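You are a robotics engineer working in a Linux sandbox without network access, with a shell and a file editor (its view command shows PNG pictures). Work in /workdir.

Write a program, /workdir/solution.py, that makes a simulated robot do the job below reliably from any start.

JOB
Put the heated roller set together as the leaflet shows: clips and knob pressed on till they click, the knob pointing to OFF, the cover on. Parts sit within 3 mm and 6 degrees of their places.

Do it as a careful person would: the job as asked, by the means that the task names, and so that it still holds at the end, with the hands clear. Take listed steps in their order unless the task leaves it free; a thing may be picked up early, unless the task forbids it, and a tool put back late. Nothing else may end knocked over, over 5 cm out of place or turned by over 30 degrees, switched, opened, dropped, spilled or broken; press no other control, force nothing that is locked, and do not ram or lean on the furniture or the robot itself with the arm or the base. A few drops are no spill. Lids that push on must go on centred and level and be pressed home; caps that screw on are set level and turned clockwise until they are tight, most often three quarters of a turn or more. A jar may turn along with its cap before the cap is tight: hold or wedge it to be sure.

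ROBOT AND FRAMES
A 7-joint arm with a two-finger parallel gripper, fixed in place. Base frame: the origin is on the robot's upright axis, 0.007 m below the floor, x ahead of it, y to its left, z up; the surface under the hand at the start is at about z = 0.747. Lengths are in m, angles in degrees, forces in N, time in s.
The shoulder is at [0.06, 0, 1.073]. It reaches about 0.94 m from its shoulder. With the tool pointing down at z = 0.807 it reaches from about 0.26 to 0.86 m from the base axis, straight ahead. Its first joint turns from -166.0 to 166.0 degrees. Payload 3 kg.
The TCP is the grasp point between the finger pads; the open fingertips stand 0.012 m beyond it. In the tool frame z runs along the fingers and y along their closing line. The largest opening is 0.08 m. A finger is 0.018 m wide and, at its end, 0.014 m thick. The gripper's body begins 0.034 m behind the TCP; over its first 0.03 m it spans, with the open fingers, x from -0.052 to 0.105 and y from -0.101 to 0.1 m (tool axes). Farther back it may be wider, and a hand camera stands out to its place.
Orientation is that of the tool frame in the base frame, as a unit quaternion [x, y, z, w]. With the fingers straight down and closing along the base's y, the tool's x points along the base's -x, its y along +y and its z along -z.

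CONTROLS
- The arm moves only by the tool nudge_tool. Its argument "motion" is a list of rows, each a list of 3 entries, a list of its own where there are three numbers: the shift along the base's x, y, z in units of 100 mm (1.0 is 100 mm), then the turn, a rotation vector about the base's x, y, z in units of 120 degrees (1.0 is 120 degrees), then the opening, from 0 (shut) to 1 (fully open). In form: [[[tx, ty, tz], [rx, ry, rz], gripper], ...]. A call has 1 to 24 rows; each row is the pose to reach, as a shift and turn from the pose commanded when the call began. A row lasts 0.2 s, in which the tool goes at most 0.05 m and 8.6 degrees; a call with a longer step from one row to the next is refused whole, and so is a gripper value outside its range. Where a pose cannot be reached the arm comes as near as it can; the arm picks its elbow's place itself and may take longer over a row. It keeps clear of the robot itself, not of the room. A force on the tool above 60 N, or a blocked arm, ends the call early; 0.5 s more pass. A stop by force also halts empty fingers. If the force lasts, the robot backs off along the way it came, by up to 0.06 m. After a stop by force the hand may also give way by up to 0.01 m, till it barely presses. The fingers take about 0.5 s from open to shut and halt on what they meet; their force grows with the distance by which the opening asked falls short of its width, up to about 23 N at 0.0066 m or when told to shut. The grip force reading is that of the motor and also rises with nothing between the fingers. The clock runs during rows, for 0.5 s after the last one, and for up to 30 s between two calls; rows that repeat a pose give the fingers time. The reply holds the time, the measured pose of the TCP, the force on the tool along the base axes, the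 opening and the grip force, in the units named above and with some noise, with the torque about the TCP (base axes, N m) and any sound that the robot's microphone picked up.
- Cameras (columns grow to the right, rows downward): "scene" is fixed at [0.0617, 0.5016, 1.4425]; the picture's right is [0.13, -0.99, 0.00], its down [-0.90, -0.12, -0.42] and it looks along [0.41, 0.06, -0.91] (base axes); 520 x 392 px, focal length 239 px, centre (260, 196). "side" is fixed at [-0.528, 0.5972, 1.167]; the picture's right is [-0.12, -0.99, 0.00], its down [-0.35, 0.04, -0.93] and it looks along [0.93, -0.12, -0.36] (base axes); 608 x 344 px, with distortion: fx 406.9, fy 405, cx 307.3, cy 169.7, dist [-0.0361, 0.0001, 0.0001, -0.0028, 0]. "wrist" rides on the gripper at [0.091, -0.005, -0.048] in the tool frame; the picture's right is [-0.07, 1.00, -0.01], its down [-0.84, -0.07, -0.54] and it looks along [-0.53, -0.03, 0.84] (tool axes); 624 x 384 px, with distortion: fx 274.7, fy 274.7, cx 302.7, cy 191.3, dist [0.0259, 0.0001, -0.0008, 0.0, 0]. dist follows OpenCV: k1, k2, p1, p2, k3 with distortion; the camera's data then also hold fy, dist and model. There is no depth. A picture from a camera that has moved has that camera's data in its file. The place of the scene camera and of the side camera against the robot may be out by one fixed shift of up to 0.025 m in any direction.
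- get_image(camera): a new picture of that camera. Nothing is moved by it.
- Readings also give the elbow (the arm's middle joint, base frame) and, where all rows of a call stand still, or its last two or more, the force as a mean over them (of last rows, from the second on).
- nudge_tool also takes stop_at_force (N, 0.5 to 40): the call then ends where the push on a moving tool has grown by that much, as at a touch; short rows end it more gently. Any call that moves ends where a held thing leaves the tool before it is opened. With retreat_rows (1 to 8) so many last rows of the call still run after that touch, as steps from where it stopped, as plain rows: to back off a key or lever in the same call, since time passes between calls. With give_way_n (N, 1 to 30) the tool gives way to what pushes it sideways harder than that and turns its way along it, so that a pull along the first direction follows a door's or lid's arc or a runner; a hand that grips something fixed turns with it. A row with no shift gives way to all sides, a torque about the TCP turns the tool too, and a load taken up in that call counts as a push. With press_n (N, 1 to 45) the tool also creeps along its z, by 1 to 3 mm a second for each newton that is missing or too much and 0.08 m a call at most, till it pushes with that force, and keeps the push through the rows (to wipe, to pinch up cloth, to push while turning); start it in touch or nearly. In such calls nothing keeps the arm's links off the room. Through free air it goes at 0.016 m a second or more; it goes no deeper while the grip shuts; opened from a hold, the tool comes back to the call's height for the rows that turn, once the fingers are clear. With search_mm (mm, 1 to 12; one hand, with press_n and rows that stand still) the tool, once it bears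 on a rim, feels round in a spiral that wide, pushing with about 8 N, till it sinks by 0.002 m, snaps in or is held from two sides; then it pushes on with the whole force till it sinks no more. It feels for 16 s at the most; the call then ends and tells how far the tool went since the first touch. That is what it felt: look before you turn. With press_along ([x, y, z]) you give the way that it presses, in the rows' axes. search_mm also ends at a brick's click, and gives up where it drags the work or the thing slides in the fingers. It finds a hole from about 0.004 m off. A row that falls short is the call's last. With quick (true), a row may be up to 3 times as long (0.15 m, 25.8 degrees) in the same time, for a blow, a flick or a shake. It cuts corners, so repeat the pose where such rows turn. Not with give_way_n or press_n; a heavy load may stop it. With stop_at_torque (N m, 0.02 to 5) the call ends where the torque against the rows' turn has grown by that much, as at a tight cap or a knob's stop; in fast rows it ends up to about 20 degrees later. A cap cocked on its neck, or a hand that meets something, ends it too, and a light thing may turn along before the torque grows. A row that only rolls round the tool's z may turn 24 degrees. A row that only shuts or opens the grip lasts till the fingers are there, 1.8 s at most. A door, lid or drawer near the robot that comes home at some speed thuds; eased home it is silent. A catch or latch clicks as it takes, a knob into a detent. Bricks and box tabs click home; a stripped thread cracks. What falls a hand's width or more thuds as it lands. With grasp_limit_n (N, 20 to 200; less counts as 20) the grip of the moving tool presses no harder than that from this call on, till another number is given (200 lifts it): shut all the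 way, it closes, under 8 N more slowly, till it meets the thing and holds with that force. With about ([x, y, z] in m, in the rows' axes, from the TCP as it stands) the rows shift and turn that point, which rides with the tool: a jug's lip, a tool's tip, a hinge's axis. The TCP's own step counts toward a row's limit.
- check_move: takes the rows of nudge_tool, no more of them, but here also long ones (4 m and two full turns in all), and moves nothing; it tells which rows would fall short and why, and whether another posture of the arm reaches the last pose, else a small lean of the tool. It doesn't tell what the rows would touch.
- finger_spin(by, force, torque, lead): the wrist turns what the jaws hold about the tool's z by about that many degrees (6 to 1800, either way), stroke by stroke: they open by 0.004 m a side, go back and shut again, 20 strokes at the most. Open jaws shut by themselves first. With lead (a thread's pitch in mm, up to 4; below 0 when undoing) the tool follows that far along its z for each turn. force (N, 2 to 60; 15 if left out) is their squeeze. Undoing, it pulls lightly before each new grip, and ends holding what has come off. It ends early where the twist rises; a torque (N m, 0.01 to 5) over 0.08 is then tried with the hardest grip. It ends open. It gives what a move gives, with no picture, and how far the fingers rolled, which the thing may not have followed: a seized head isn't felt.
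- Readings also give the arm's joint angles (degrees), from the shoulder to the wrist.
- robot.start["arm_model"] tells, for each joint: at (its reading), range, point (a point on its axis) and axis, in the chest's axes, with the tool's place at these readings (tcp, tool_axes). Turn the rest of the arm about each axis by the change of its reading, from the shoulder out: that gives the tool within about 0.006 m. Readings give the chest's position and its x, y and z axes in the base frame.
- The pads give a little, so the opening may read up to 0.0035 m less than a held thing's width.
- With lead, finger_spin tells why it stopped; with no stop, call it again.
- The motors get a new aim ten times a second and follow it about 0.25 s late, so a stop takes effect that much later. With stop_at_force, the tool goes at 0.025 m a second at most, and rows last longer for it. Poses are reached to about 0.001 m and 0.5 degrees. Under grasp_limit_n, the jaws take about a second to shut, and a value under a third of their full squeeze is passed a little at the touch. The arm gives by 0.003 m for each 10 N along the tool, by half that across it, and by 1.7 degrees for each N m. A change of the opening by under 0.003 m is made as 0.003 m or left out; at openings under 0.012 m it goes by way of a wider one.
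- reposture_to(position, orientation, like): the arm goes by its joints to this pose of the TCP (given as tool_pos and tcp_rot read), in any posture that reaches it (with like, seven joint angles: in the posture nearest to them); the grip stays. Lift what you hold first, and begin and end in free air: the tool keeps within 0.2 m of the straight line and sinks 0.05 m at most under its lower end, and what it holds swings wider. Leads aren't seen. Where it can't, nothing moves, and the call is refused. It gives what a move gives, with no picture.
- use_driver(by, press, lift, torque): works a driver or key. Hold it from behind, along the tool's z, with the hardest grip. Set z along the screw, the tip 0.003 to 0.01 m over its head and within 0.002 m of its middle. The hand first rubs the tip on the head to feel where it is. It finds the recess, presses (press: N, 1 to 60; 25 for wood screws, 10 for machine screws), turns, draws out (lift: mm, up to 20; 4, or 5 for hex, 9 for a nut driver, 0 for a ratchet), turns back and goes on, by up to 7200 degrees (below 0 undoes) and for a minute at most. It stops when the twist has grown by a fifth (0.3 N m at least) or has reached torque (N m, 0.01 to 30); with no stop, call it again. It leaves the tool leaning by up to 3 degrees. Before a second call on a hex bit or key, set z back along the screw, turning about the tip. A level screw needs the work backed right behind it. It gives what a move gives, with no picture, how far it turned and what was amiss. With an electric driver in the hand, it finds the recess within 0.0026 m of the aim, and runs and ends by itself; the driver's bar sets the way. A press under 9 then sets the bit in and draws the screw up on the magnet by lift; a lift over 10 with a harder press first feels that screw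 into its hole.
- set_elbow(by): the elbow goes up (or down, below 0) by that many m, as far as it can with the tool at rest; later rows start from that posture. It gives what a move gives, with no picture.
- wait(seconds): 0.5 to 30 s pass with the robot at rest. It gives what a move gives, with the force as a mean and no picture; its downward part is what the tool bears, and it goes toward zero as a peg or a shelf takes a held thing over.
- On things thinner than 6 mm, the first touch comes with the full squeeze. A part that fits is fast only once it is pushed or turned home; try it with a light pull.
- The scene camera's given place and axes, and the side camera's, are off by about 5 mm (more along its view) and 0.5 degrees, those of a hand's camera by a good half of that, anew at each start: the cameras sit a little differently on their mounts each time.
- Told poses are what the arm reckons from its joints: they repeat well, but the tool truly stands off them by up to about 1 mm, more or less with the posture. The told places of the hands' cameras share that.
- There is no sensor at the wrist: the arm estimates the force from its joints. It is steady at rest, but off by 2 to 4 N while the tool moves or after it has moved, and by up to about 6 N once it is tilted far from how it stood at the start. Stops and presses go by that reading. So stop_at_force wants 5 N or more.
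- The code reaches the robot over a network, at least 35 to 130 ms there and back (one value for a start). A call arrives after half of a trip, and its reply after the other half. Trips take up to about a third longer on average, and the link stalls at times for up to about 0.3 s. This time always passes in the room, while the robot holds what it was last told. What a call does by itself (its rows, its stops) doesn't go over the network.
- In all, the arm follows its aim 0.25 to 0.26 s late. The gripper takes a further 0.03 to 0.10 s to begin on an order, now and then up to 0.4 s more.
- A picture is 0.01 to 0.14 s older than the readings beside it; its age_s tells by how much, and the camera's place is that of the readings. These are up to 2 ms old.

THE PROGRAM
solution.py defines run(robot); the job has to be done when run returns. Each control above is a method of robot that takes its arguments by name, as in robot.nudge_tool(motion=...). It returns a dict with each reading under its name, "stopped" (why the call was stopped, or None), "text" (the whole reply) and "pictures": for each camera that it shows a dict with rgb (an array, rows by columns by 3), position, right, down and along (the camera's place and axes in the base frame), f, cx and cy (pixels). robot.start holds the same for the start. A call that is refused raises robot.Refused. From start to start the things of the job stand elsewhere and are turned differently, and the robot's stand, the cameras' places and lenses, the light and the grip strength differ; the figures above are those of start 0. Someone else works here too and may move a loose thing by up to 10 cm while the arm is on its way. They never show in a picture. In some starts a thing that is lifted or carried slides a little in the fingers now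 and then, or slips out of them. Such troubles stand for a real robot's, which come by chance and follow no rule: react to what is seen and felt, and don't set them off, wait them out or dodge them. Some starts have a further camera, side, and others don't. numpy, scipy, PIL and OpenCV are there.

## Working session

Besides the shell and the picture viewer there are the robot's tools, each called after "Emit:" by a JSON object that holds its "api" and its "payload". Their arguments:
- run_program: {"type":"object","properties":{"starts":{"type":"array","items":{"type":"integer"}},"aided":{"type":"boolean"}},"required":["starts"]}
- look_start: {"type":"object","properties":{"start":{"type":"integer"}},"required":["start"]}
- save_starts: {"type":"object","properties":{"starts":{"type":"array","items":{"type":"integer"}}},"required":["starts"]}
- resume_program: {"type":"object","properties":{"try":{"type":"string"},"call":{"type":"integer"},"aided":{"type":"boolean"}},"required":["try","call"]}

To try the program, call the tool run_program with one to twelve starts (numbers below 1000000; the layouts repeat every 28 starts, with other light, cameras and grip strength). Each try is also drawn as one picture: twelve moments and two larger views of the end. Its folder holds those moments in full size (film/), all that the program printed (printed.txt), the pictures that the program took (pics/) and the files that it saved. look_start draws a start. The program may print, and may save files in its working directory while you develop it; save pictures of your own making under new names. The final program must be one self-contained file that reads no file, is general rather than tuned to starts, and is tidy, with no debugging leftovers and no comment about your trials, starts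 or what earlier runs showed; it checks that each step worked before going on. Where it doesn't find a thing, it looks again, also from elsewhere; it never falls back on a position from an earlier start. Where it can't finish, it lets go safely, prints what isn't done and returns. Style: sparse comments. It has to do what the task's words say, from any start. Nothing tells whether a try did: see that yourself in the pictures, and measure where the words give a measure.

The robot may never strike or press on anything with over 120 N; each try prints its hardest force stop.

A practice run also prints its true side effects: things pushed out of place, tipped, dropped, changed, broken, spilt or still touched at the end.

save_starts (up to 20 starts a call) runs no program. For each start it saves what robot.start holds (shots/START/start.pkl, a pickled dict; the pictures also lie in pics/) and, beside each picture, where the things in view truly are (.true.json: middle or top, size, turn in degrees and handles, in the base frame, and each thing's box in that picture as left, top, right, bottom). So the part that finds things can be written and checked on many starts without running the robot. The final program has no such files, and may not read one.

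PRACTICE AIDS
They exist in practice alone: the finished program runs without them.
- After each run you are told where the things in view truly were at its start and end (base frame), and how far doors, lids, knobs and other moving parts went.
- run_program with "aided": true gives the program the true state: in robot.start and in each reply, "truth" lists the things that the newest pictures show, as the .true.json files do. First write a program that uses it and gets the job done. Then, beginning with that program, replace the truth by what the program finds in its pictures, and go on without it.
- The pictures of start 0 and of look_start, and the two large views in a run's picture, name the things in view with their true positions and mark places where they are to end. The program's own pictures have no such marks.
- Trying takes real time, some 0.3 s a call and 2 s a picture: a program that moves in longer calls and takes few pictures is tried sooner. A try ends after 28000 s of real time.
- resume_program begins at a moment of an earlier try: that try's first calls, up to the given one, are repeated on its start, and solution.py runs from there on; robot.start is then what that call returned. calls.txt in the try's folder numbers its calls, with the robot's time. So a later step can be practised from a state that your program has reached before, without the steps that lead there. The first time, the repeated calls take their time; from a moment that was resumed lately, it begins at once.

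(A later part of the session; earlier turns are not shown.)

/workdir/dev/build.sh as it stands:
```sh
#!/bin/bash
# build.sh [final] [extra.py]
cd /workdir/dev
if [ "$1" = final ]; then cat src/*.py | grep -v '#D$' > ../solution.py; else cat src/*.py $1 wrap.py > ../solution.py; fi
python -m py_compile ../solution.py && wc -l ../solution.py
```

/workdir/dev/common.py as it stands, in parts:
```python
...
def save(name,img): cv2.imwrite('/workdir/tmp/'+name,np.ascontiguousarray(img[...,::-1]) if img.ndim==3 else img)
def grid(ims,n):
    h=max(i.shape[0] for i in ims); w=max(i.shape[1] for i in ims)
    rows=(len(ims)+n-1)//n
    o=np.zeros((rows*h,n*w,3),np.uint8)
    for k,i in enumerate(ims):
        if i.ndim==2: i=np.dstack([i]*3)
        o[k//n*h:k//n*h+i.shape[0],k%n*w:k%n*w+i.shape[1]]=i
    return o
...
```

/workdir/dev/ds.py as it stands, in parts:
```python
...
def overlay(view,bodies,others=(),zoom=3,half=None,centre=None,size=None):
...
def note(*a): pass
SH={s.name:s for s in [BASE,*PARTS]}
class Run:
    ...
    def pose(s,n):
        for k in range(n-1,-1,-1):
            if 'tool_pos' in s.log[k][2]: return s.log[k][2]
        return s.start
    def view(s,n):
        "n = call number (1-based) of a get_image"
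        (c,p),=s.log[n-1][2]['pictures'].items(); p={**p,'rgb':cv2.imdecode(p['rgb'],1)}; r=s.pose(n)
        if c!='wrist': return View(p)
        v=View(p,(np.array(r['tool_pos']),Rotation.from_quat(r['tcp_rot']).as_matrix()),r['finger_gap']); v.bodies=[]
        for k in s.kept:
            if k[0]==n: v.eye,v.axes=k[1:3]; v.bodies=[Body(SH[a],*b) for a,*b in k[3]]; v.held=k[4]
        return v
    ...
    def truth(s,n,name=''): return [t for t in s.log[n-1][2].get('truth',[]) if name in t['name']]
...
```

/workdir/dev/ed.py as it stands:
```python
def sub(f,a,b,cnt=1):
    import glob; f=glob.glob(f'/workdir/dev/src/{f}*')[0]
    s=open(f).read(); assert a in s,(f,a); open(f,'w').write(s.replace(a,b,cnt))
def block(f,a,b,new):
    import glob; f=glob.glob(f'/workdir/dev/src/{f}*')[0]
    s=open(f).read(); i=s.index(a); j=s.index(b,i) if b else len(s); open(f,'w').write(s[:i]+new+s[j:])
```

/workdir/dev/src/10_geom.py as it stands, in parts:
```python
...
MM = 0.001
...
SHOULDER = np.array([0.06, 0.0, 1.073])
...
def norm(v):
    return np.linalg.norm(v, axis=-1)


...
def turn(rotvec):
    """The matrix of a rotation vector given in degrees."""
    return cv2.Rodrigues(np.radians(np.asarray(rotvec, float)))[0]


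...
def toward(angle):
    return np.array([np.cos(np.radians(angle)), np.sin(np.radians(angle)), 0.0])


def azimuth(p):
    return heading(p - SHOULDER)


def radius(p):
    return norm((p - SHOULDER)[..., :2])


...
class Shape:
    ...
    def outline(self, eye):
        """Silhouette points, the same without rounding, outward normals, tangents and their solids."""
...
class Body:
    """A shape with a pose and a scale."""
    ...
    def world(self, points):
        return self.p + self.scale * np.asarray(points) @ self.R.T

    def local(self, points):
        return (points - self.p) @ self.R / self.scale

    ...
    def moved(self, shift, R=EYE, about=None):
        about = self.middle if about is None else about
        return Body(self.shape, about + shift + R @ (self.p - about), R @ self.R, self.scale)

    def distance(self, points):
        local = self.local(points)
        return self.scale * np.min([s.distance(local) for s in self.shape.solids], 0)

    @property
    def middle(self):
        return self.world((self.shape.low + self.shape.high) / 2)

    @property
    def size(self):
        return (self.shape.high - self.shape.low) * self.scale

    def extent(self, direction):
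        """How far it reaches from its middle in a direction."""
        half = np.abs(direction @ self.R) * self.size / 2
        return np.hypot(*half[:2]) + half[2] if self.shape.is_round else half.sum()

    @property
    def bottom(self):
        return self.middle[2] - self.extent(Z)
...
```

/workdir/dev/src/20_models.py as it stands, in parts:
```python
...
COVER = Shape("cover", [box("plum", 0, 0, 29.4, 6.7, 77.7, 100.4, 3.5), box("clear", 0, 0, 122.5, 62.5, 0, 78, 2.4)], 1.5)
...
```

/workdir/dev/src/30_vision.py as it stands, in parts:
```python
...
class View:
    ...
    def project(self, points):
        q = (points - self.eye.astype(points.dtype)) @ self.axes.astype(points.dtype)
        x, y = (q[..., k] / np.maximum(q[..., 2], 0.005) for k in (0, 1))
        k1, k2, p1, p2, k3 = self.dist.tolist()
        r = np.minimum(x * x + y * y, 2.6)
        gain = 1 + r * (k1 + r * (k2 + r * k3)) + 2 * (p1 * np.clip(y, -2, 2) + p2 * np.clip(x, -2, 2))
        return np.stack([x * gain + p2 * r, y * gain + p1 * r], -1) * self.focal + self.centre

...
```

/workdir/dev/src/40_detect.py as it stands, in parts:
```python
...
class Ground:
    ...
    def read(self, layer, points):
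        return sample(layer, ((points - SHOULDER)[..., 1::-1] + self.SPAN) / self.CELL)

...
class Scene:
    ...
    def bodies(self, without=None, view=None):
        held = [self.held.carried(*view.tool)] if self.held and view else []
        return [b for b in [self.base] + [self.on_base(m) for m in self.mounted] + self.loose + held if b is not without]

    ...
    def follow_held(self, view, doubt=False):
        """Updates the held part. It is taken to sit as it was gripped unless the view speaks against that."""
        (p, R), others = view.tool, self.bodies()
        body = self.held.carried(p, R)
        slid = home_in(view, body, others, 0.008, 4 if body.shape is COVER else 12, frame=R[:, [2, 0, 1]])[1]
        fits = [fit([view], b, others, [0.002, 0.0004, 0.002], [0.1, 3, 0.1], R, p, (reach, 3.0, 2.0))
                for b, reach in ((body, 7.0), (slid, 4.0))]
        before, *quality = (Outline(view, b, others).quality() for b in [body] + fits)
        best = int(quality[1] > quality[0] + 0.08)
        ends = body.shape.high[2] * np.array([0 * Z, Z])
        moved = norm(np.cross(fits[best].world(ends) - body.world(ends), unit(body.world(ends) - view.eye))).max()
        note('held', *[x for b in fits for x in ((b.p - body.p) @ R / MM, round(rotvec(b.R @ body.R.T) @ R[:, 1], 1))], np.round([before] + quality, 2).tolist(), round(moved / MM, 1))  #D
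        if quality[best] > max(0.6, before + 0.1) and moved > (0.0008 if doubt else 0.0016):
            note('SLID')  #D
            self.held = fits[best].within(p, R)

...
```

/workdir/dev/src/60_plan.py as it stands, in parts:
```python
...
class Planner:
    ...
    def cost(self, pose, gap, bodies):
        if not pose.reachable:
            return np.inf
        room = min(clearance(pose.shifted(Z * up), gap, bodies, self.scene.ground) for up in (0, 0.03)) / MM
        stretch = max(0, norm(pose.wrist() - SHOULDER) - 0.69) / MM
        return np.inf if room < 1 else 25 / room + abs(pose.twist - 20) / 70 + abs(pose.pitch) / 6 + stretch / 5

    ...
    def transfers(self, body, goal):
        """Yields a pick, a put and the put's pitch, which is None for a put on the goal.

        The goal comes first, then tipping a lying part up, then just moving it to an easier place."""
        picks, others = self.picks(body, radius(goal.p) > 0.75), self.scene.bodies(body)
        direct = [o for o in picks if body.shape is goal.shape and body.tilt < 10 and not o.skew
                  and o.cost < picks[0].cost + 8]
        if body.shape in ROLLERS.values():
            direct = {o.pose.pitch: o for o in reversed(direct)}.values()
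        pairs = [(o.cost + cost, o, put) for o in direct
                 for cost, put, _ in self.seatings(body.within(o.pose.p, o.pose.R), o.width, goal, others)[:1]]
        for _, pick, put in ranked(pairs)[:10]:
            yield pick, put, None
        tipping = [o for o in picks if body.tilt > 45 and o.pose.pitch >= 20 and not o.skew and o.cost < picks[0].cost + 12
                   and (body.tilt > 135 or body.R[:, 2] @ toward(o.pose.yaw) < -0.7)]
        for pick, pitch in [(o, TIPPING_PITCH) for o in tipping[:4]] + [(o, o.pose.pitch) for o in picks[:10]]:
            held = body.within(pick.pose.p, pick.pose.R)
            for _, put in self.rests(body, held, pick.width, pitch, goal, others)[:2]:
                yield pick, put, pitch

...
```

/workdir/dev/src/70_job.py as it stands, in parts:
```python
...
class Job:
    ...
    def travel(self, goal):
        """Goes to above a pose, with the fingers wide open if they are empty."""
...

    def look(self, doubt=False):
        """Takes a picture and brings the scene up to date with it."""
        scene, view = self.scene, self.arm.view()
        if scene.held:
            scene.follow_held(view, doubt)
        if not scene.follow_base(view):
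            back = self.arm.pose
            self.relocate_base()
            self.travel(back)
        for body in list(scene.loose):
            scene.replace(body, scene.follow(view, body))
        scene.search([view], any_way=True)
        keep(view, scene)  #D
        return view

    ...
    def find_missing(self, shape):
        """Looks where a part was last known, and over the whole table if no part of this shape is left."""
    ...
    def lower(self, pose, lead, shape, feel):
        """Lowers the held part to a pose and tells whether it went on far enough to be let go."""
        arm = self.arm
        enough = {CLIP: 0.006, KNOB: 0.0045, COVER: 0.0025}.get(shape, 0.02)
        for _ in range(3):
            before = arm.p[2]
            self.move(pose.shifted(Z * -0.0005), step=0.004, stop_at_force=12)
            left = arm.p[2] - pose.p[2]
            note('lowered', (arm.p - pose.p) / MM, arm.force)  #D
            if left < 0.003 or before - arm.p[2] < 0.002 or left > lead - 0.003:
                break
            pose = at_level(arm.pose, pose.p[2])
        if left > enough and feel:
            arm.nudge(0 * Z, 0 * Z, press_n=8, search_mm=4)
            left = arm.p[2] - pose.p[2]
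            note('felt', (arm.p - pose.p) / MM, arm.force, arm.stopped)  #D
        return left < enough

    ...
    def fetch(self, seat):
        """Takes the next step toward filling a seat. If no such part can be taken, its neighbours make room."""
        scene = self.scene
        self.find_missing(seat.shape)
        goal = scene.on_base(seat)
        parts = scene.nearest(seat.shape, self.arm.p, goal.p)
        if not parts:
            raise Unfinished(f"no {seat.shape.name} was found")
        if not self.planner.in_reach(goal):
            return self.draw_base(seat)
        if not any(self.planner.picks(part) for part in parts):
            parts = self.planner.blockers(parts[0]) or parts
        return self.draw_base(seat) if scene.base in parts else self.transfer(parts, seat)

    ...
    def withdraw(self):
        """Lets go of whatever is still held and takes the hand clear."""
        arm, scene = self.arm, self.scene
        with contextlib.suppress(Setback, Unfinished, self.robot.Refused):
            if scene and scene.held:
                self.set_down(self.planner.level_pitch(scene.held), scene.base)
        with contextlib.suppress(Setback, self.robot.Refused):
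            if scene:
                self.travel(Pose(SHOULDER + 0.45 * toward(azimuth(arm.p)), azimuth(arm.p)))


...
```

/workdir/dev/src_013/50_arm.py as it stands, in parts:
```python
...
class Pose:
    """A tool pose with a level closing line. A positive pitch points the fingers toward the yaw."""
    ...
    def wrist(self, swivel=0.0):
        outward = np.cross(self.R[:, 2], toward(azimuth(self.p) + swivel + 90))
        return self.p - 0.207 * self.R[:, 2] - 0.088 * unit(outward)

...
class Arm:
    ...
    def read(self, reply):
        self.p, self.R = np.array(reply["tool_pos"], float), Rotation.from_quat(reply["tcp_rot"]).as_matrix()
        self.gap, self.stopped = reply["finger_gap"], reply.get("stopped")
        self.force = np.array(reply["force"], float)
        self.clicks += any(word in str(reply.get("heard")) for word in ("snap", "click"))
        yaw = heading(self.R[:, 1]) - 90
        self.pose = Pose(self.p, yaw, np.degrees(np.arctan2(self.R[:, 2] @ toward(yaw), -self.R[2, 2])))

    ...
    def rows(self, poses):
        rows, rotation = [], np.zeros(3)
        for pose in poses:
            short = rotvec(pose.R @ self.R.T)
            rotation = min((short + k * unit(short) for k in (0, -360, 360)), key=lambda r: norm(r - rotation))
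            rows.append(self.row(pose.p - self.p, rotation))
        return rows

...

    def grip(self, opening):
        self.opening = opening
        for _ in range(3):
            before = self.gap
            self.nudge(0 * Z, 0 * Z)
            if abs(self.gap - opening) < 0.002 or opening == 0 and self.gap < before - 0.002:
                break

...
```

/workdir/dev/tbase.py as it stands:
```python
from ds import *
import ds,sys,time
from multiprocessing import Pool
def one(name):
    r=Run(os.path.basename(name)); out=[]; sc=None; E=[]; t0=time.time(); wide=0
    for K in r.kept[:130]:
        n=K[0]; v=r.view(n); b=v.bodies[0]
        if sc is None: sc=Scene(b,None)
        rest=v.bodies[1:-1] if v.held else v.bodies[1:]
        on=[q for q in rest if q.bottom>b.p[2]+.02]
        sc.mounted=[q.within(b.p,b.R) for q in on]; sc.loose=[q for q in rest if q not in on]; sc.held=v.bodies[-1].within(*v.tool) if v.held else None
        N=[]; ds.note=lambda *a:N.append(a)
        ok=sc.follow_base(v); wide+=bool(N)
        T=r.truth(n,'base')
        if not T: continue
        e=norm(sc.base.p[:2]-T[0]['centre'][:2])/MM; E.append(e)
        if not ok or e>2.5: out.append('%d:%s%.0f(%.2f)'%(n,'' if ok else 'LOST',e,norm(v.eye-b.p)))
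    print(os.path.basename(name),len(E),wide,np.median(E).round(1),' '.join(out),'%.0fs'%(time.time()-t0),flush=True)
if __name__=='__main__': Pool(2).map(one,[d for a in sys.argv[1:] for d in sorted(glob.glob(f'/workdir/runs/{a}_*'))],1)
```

```bash
cd /workdir/dev; cat > e.py <<'EOF'
from ed import *
sub('50','''    @property
    def reachable(self):
        return -105 < self.twist < 195 and norm(self.wrist() - SHOULDER) < 0.714 and radius(self.p) > 0.24
''','''    @property
    def stretch(self):
        return norm(self.wrist() - SHOULDER)

    @property
    def reachable(self):
        return -105 < self.twist < 195 and self.stretch < 0.714 and radius(self.p) > 0.24
''')
sub('50','''        self.force = np.array(reply["force"], float)
''','''        self.force, self.joints = np.array(reply["force"], float), reply["joint angles"]
''')
sub('50','''    def grip(self, opening):''','''    def reposture(self):
        """Brings the elbow upright again with the tool in place."""
        like = [float(azimuth(self.p)), -10, 0, 135, 0, 55, 0]
        with contextlib.suppress(self.robot.Refused):
            self.read(self.robot.reposture_to(position=self.p.tolist(), like=like,
                                              orientation=Rotation.from_matrix(self.R).as_quat().tolist()))
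            note('repostured', self.joints)  #D

    def grip(self, opening):''')
sub('60','''        stretch = max(0, norm(pose.wrist() - SHOULDER) - 0.69) / MM
        return np.inf if room < 1 else 25 / room + abs(pose.twist - 20) / 70 + abs(pose.pitch) / 6 + stretch / 5''',
'''        strain = max(0, (pose.stretch - 0.69) / 0.005, (0.38 - pose.stretch) / 0.03)
        return np.inf if room < 1 else 25 / room + abs(pose.twist - 20) / 70 + abs(pose.pitch) / 6 + strain''')
sub('60','''                   and (body.tilt > 135 or''','''                   and o.pose.stretch > 0.31 - 0.0008 * min(0, o.pose.twist)
                   and (body.tilt > 135 or''')
sub('70','''    def look(self, doubt=False):''','''    def retreat(self):
        facing = azimuth(self.arm.p)
        self.travel(Pose(SHOULDER + 0.45 * toward(facing), facing))

    def look(self, doubt=False):''')
sub('70','self.travel(Pose(SHOULDER + 0.45 * toward(azimuth(arm.p)), azimuth(arm.p)))','self.retreat()')
sub('70','''        """Lets go of whatever is still held and takes the hand clear."""
        arm, scene = self.arm, self.scene''','''        """Lets go of whatever is still held and takes the hand clear."""
        scene = self.scene''')
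sub('70','''        self.find_missing(seat.shape)
''','''        if abs(self.arm.joints[2]) > 55:
            self.retreat()
            self.arm.reposture()
        self.find_missing(seat.shape)
''')
EOF
python e.py; python tbase.py 014; cat slides.py
```

```text
014_start1 77 0 0.7  10s
014_start0 82 0 0.8  10s
014_start11 80 1 1.6 199:3(0.43) 12s
014_start10 100 5 0.9 434:4(0.35) 441:4(0.37) 451:4(0.35) 458:4(0.36) 468:4(0.34) 475:4(0.36) 485:4(0.34) 492:4(0.36) 511:4(0.34) 519:4(0.38) 526:4(0.38) 15s
014_start15 80 1 0.4  10s
014_start14 85 5 0.6  16s
014_start16 81 2 1.0  13s
014_start4 111 3 0.6  16s
014_start6 73 1 1.2  11s
014_start5 130 3 0.5  18s
014_start7 79 2 0.5  13s
014_start9 84 0 1.1  11s
from ds import *
import sys
for name in sorted(os.path.basename(d) for d in glob.glob(f'/workdir/runs/{sys.argv[1]}_*')):
    r=Run(name); ref=None; n=0
    for k,(c,a,o) in enumerate(r.log):
        if c=='nudge_tool':
            if a['motion'][-1][2]>0 or o['finger_gap']<.005: ref=None; continue
            if ref is None:
                p,R=np.array(o['tool_pos']),Rotation.from_quat(o['tcp_rot']).as_matrix()
                T=[t for t in o.get('truth',[]) if 'base' not in t['name']]
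                if not T: continue
                t=min(T,key=lambda t:norm(t['centre']-p)); ref=(t['name'],(t['centre']-p)@R); n+=1
        if c=='get_image' and ref:
            g=r.pose(k+1); p,R=np.array(g['tool_pos']),Rotation.from_quat(g['tcp_rot']).as_matrix()
            T=r.truth(k+1,ref[0])
            if not T: continue
            t=min(T,key=lambda t:norm(t['centre']-p)); d=((t['centre']-p)@R-ref[1])*1e3
            if norm(d)>2.2: print(name,k+1,ref[0],d.round(1),'gravity',(-Z@R).round(2)); ref=(ref[0],(t['centre']-p)@R)
    print(name,n,'carries')
```

```bash
cd /workdir/dev; grep -n 'reposture\|def retreat\|strain' src/*.py | cut -c1-120; cat > theld.py <<'EOF'
from ds import *
import sys
for name in [d for a in sys.argv[1:] for d in sorted(glob.glob(f'/workdir/runs/{a}_*'))]:
    r=Run(os.path.basename(name)); L=open(name+'/notes.txt').read().split('\n'); S={int(l.split()[0]) for l in L if 'SLID' in l}
    H={int(l.split()[0]):l for l in L if ' held [' in l}
    for K in r.kept:
        if not K[4]: continue
        nm,p,R,s=K[3][-1]; b=Body(SH[nm],p,R,s); T=r.truth(K[0],nm.split()[0])
        if not T: continue
        t=min(T,key=lambda t:norm(t['centre']-b.middle)); g=r.pose(K[0]); Rt=Rotation.from_quat(g['tcp_rot']).as_matrix()
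        e=(b.middle-t['centre'])@Rt/MM; dt=min(abs(b.tilt-t.get('tilt',0)),abs(180-b.tilt-t.get('tilt',0)))
        if K[0] in S or norm(e)>3.2 or dt>5: print(os.path.basename(name),K[0],nm,'SLID' if K[0] in S else '',e.round(1),'tilt %.0f/%.0f'%(b.tilt,t.get('tilt',0)),H[K[0]].split('held')[1] if K[0] in S else '')
EOF
python theld.py 014 | cut -c1-170
```

```text
src/50_arm.py:115:    def reposture(self):
src/50_arm.py:119:            self.read(self.robot.reposture_to(position=self.p.tolist(), like=like,
src/50_arm.py:121:            note('repostured', self.joints)  #D
src/60_plan.py:73:        strain = max(0, (pose.stretch - 0.69) / 0.005, (0.38 - pose.stretch) / 0.03)
src/60_plan.py:74:        return np.inf if room < 1 else 25 / room + abs(pose.twist - 20) / 70 + abs(pose.pitch) / 6 + s
src/70_job.py:108:    def retreat(self):
src/70_job.py:332:            self.arm.reposture()
014_start0 374 clip SLID [-0.7  0.7  1.1] tilt 10/13  [-0.8 0.3 0.8] -0.1 [-0.9 -0.1 2.4] 2.4 [0.49, 0.51, 0.99] 1.7
014_start1 422 cover SLID [ 3.2 -1.  -0.4] tilt 2/1  [4.8 0.0 -1.6] 1.9 [5.1 0.0 -1.7] 2.1 [0.54, 1.0, 1.0] 3.2
014_start1 424 cover  [ 3.3 -1.2 -0.6] tilt 0/2 
014_start10 630 cover SLID [ 3.4 -0.3 -1.5] tilt 2/0  [4.6 -0.1 -1.3] 1.8 [9.6 -0.0 -1.4] 5.5 [0.64, 0.99, 0.96] 3.2
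014_start10 632 cover  [ 3.5 -1.5 -1.3] tilt 0/2 
014_start11 248 clip SLID [-1.6 -0.9  3.4] tilt 9/13  [-0.2 0.1 -0.4] 0.5 [-1.3 -0.1 2.7] 3.9 [0.18, 0.61, 0.84] 1.6
014_start11 436 cover SLID [ 3.6 -1.1 -0.4] tilt 1/0  [2.7 0.0 -1.3] 1 [-2.8 0.0 -1.9] -3.2 [0.51, 1.0, 1.0] 1.7
014_start11 438 cover  [ 3.2 -0.6 -0.4] tilt 0/1 
014_start14 492 cover SLID [ 2.6 -0.4 -0.7] tilt 1/0  [3.6 0.1 -0.9] 1.4 [3.9 0.1 -0.9] 1.5 [0.7, 1.0, 1.0] 2.7
014_start14 494 cover  [ 3.3 -0.7 -0.4] tilt 0/1 
014_start15 427 cover SLID [-9.8  0.5  9.3] tilt 3/1  [0.000 0.000 0.000] 0 [-12.8 -0.0 11.3] -2.3 [0.0, 0.0, 1.0] 8.9
014_start16 192 clip  [-4.1 -0.6  1.3] tilt 90/90 
014_start16 247 clip  [-4.4 -0.3  0.9] tilt 90/90 
014_start16 262 clip SLID [-2.1  0.6  2.9] tilt 7/13  [0.1 -0.0 1.1] 3.1 [-1.2 -0.0 3.9] 6.1 [0.14, 0.3, 0.8] 2.7
014_start16 307 clip SLID [-2.2 -0.3  2.4] tilt 7/13  [-1.5 0.1 1.6] 2.4 [-1.4 0.1 3.5] 5.8 [0.05, 0.28, 0.78] 2.3
014_start4 212 clip SLID [-0.9 -0.2  2.4] tilt 8/13  [-0.3 -0.1 2.4] 4.5 [-0.7 -0.1 2.5] 4.4 [0.06, 0.97, 0.96] 1.9
014_start4 225 clip SLID [-0.6  0.1 -0.1] tilt 0/0  [-0.9 -0.1 2.4] -0.4 [-1.5 -0.2 2.9] -0.5 [0.52, 0.9, 0.92] 1.8
014_start4 312 clip SLID [-0.8  0.5  2.1] tilt 9/13  [-0.1 0.1 2.7] 4.6 [-0.4 0.1 2.8] 4.6 [0.38, 0.97, 0.97] 2.2
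014_start4 328 clip SLID [-0.6 -0.1 -0.2] tilt 1/1  [-0.2 -0.2 3.1] -1.3 [-0.8 -0.2 3.5] -1.6 [0.41, 0.76, 0.71] 2.9
014_start4 375 clip SLID [-0.5  0.2  1.7] tilt 9/13  [-0.9 -0.0 2.8] 4.2 [-1.4 -0.0 3.1] 4.1 [0.33, 0.95, 0.95] 2
014_start5 219 clip SLID [-0.6 -0.1  0.3] tilt 12/12  [-0.2 0.0 -0.3] 0.2 [2.1 -0.1 4.8] 0.8 [0.09, 0.14, 0.91] 5.2
014_start6 193 clip SLID [-1.   0.1  1.1] tilt 8/13  [-0.0 0.0 1.1] 1.7 [-0.4 0.0 3.1] 4.5 [0.71, 0.45, 0.96] 2.5
014_start6 239 clip SLID [-1.4 -0.3  1.6] tilt 7/13  [-2.9 -0.2 2.9] 1.6 [-0.9 0.0 3.4] 5.3 [0.34, 0.51, 0.93] 2.5
014_start6 282 clip SLID [-1.4  0.5  1.5] tilt 8/13  [-2.5 -0.1 3.1] 2.5 [-1.0 0.0 3.5] 5.2 [0.42, 0.48, 0.97] 2.5
014_start6 326 clip SLID [-1.5 -0.3  1.1] tilt 8/13  [-2.7 -0.1 2.6] 1 [-0.4 0.0 3.0] 4.9 [0.58, 0.46, 0.95] 2.4
014_start7 216 clip SLID [-1.6  0.6  2.2] tilt 8/13  [-0.4 0.1 1.6] 2.7 [-1.0 0.1 3.8] 5.3 [0.45, 0.39, 0.86] 2.8
014_start7 265 clip SLID [-1.8  0.5  2.5] tilt 8/13  [-2.0 0.2 2.3] 1.8 [-1.2 -0.2 3.5] 4.8 [0.22, 0.28, 0.78] 2.4
```

```bash
cd /workdir/dev; cat > t.py <<'EOF'
from ds import *
ims=[]
for s,n in ((1,422),(15,427),(10,632),(7,443)):
    r=Run(f'014_start{s}'); n=min((K[0] for K in r.kept if K[4]),key=lambda k:abs(k-n)); v=r.view(n); b=v.bodies[-1]; t=r.truth(n,'cover')[0]
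    tb=Body(COVER,b.p,turn(Z*t['yaw']),b.scale); tb=tb.moved(t['centre']-tb.middle); print(s,n,t.get('tilt'))
    im=overlay(v,[tb],zoom=1.15)
    loc,_,_,_,own=COVER.outline(tb.local(v.eye))
    for uv in v.project(tb.world(COVER.rows[COVER.owner==1].transpose(1,0,2)[0]+.0024*COVER.rows[COVER.owner==1][:,1:].sum(1)))*1.15:
        if abs(uv).max()<2000: cv2.circle(im,(int(uv[0]),int(uv[1])),1,(0,0,255),-1)
    ims.append(im[::-1,::-1])
save('a.png',grid(ims,2))
EOF
python t.py; for s in 1 10 15; do sed -n '/plan cover/,$p' ../runs/014_start$s/notes.txt | cut -c1-150; done
```

```text
1 422 1
15 427 1
10 632 2
7 443 0
414 plan cover B(0.7366 0.0007 0.7852 t0 y95) P(r0.68 az0 z0.830 tw5 p0) 16 0 4 P(r0.58 az49 z0.859 tw8 p0) None
419 gripped 1 [-0.4 -0.0 -0.3] [-1.3 1.3 3.6]
422 held [4.8 0.0 -1.6] 1.9 [5.1 0.0 -1.7] 2.1 [0.54, 1.0, 1.0] 3.2
422 SLID
424 held [0.8 0.0 -0.3] 0.3 [1.8 0.0 -0.2] 1.2 [1.0, 1.0, 1.0] 0.6
426 halt stopped in row 19: the force on the tool changed by as much as was asked; the commanded po [0.4 -0.4 8.2] [-0.6 2.6 -1.4]
427 lowered [0.1 -0.4 8.1] [-2.4 0.8 -2.3]
428 lowered [-0.6 -0.5 0.3] [-2.6 2.7 -2.1]
432 seated 1.51 [0.3 0.0 -0.0] 0.291 1
433 real 1277 cpu 109
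622 plan cover B(0.7615 0.3537 0.7889 t0 y136) P(r0.79 az27 z0.833 tw19 p0) 16 0 6 P(r0.58 az51 z0.863 tw9 p0) None
627 gripped 1 [-0.6 0.9 0.1] [1.1 -1.1 0.4]
630 held [4.6 -0.1 -1.3] 1.8 [9.6 -0.0 -1.4] 5.5 [0.64, 0.99, 0.96] 3.2
630 SLID
632 held [0.2 0.2 -0.0] -0.1 [9.0 0.3 -0.4] 6.6 [0.99, 1.0, 0.97] 0.3
634 halt stopped in row 19: the force on the tool changed by as much as was asked; the commanded po [0.3 0.0 6.9] [-2.4 -0.5 -2.3]
635 lowered [0.2 0.0 6.6] [-2.0 -0.5 -2.9]
636 lowered [-0.6 -1.0 0.6] [-0.2 -3.5 -0.9]
640 seated 1.58 [0.3 0.7 0.0] 0.0835 1
641 real 1448 cpu 125
418 plan cover B(0.8693 0.3114 0.7847 t0 y132) P(r0.86 az21 z0.832 tw21 p34) 16 0 12 P(r0.73 az15 z0.832 tw30 p34) 34
423 gripped 1.3 [-0.5 0.3 -0.5] [0.3 1.8 0.5]
427 held [0.000 0.000 0.000] 0 [-12.8 -0.0 11.3] -2.3 [0.0, 0.0, 1.0] 8.9
427 SLID
431 plan cover B(0.7725 0.2038 0.7847 t0 y135) P(r0.74 az16 z0.832 tw29 p0) 16 0 4 P(r0.63 az47 z0.862 tw-4 p-0) None
434 SETBACK cover the part is not where it was
435 plan cover B(0.7649 0.1960 0.7847 t0 y135) P(r0.73 az16 z0.832 tw30 p0) 16 0 4 P(r0.63 az47 z0.862 tw-4 p0) None
440 gripped 1.3 [-0.7 -0.0 -0.2] [-3.5 0.0 3.3]
443 held [0.5 0.0 0.3] 0.1 [-6.6 0.0 10.9] 4.8 [0.06, 1.0, 1.0] 0.6
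445 held [0.6 0.0 0.4] 0.2 [-5.4 0.0 8.0] 2.8 [0.03, 1.0, 1.0] 0.8
447 lowered [-0.3 0.2 -0.2] [-1.7 0.2 -2.2]
451 seated 1.43 [0.9 -1.2 -0.0] 0.0757 0.969
452 real 1124 cpu 98
```

View /workdir/tmp/a.png

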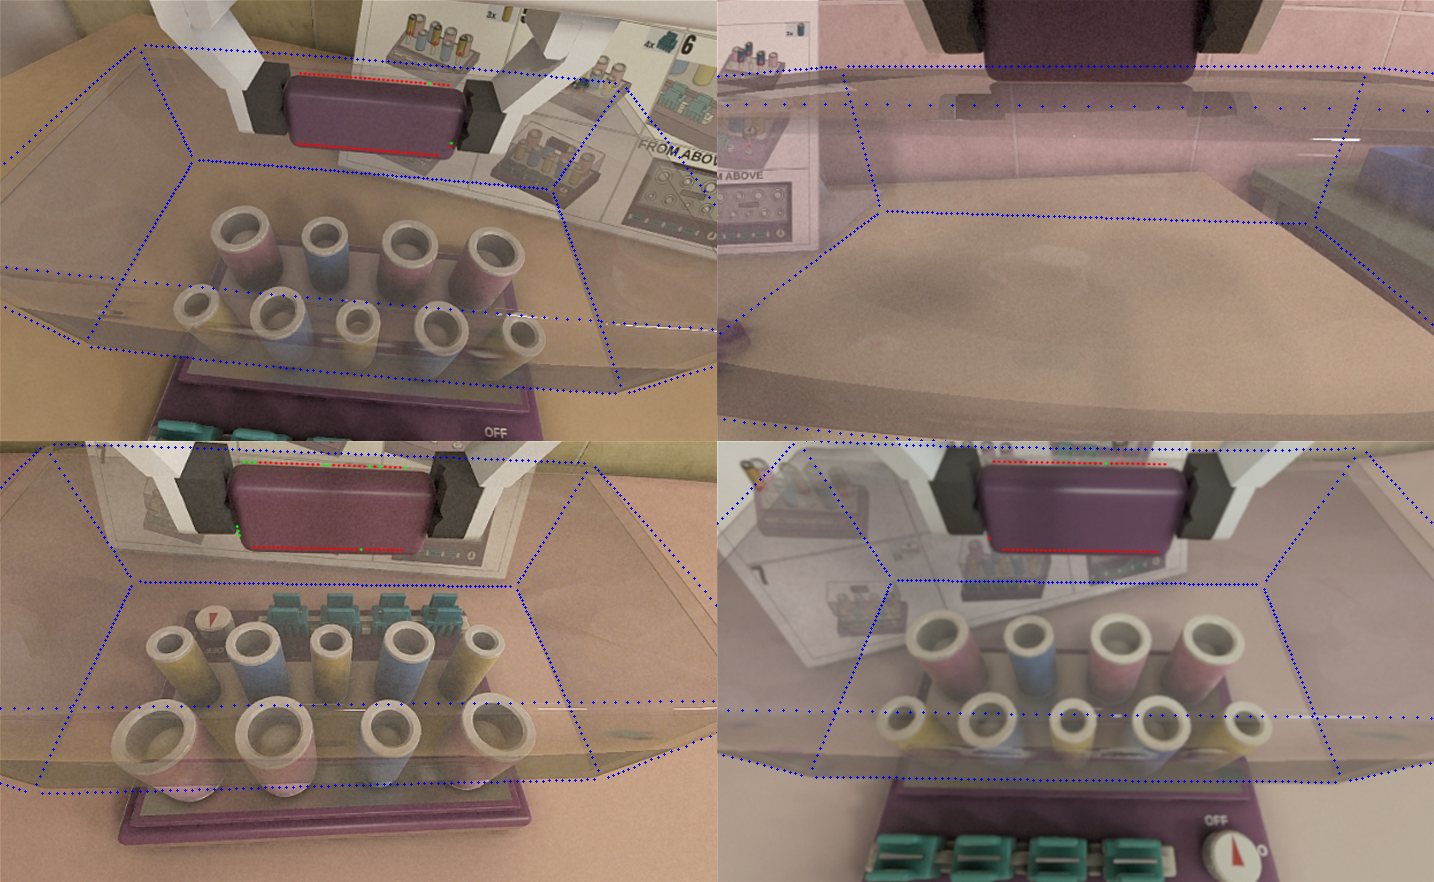

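```bash
cd /workdir/dev; cat > e.py <<'EOF'
from ed import *
sub('40','0.008, 4 if body.shape is COVER else 12, frame','0.008, 12, frame')
sub('70','''        if scene.held:
            scene.follow_held(view, doubt)''','''        if scene.held and scene.held.shape is not COVER:
            scene.follow_held(view, doubt)''')
sub('70','COVER: 0.0025}','COVER: 0.004}')
EOF
grep -q 'is not COVER:' src/70_job.py || python e.py; grep -n 'is not COVER:\|COVER: 0.004' src/70_job.py; ./build.sh
```

```text
115:        if scene.held and scene.held.shape is not COVER:
251:        enough = {CLIP: 0.006, KNOB: 0.0045, COVER: 0.004}.get(shape, 0.02)
1613 ../solution.py
```

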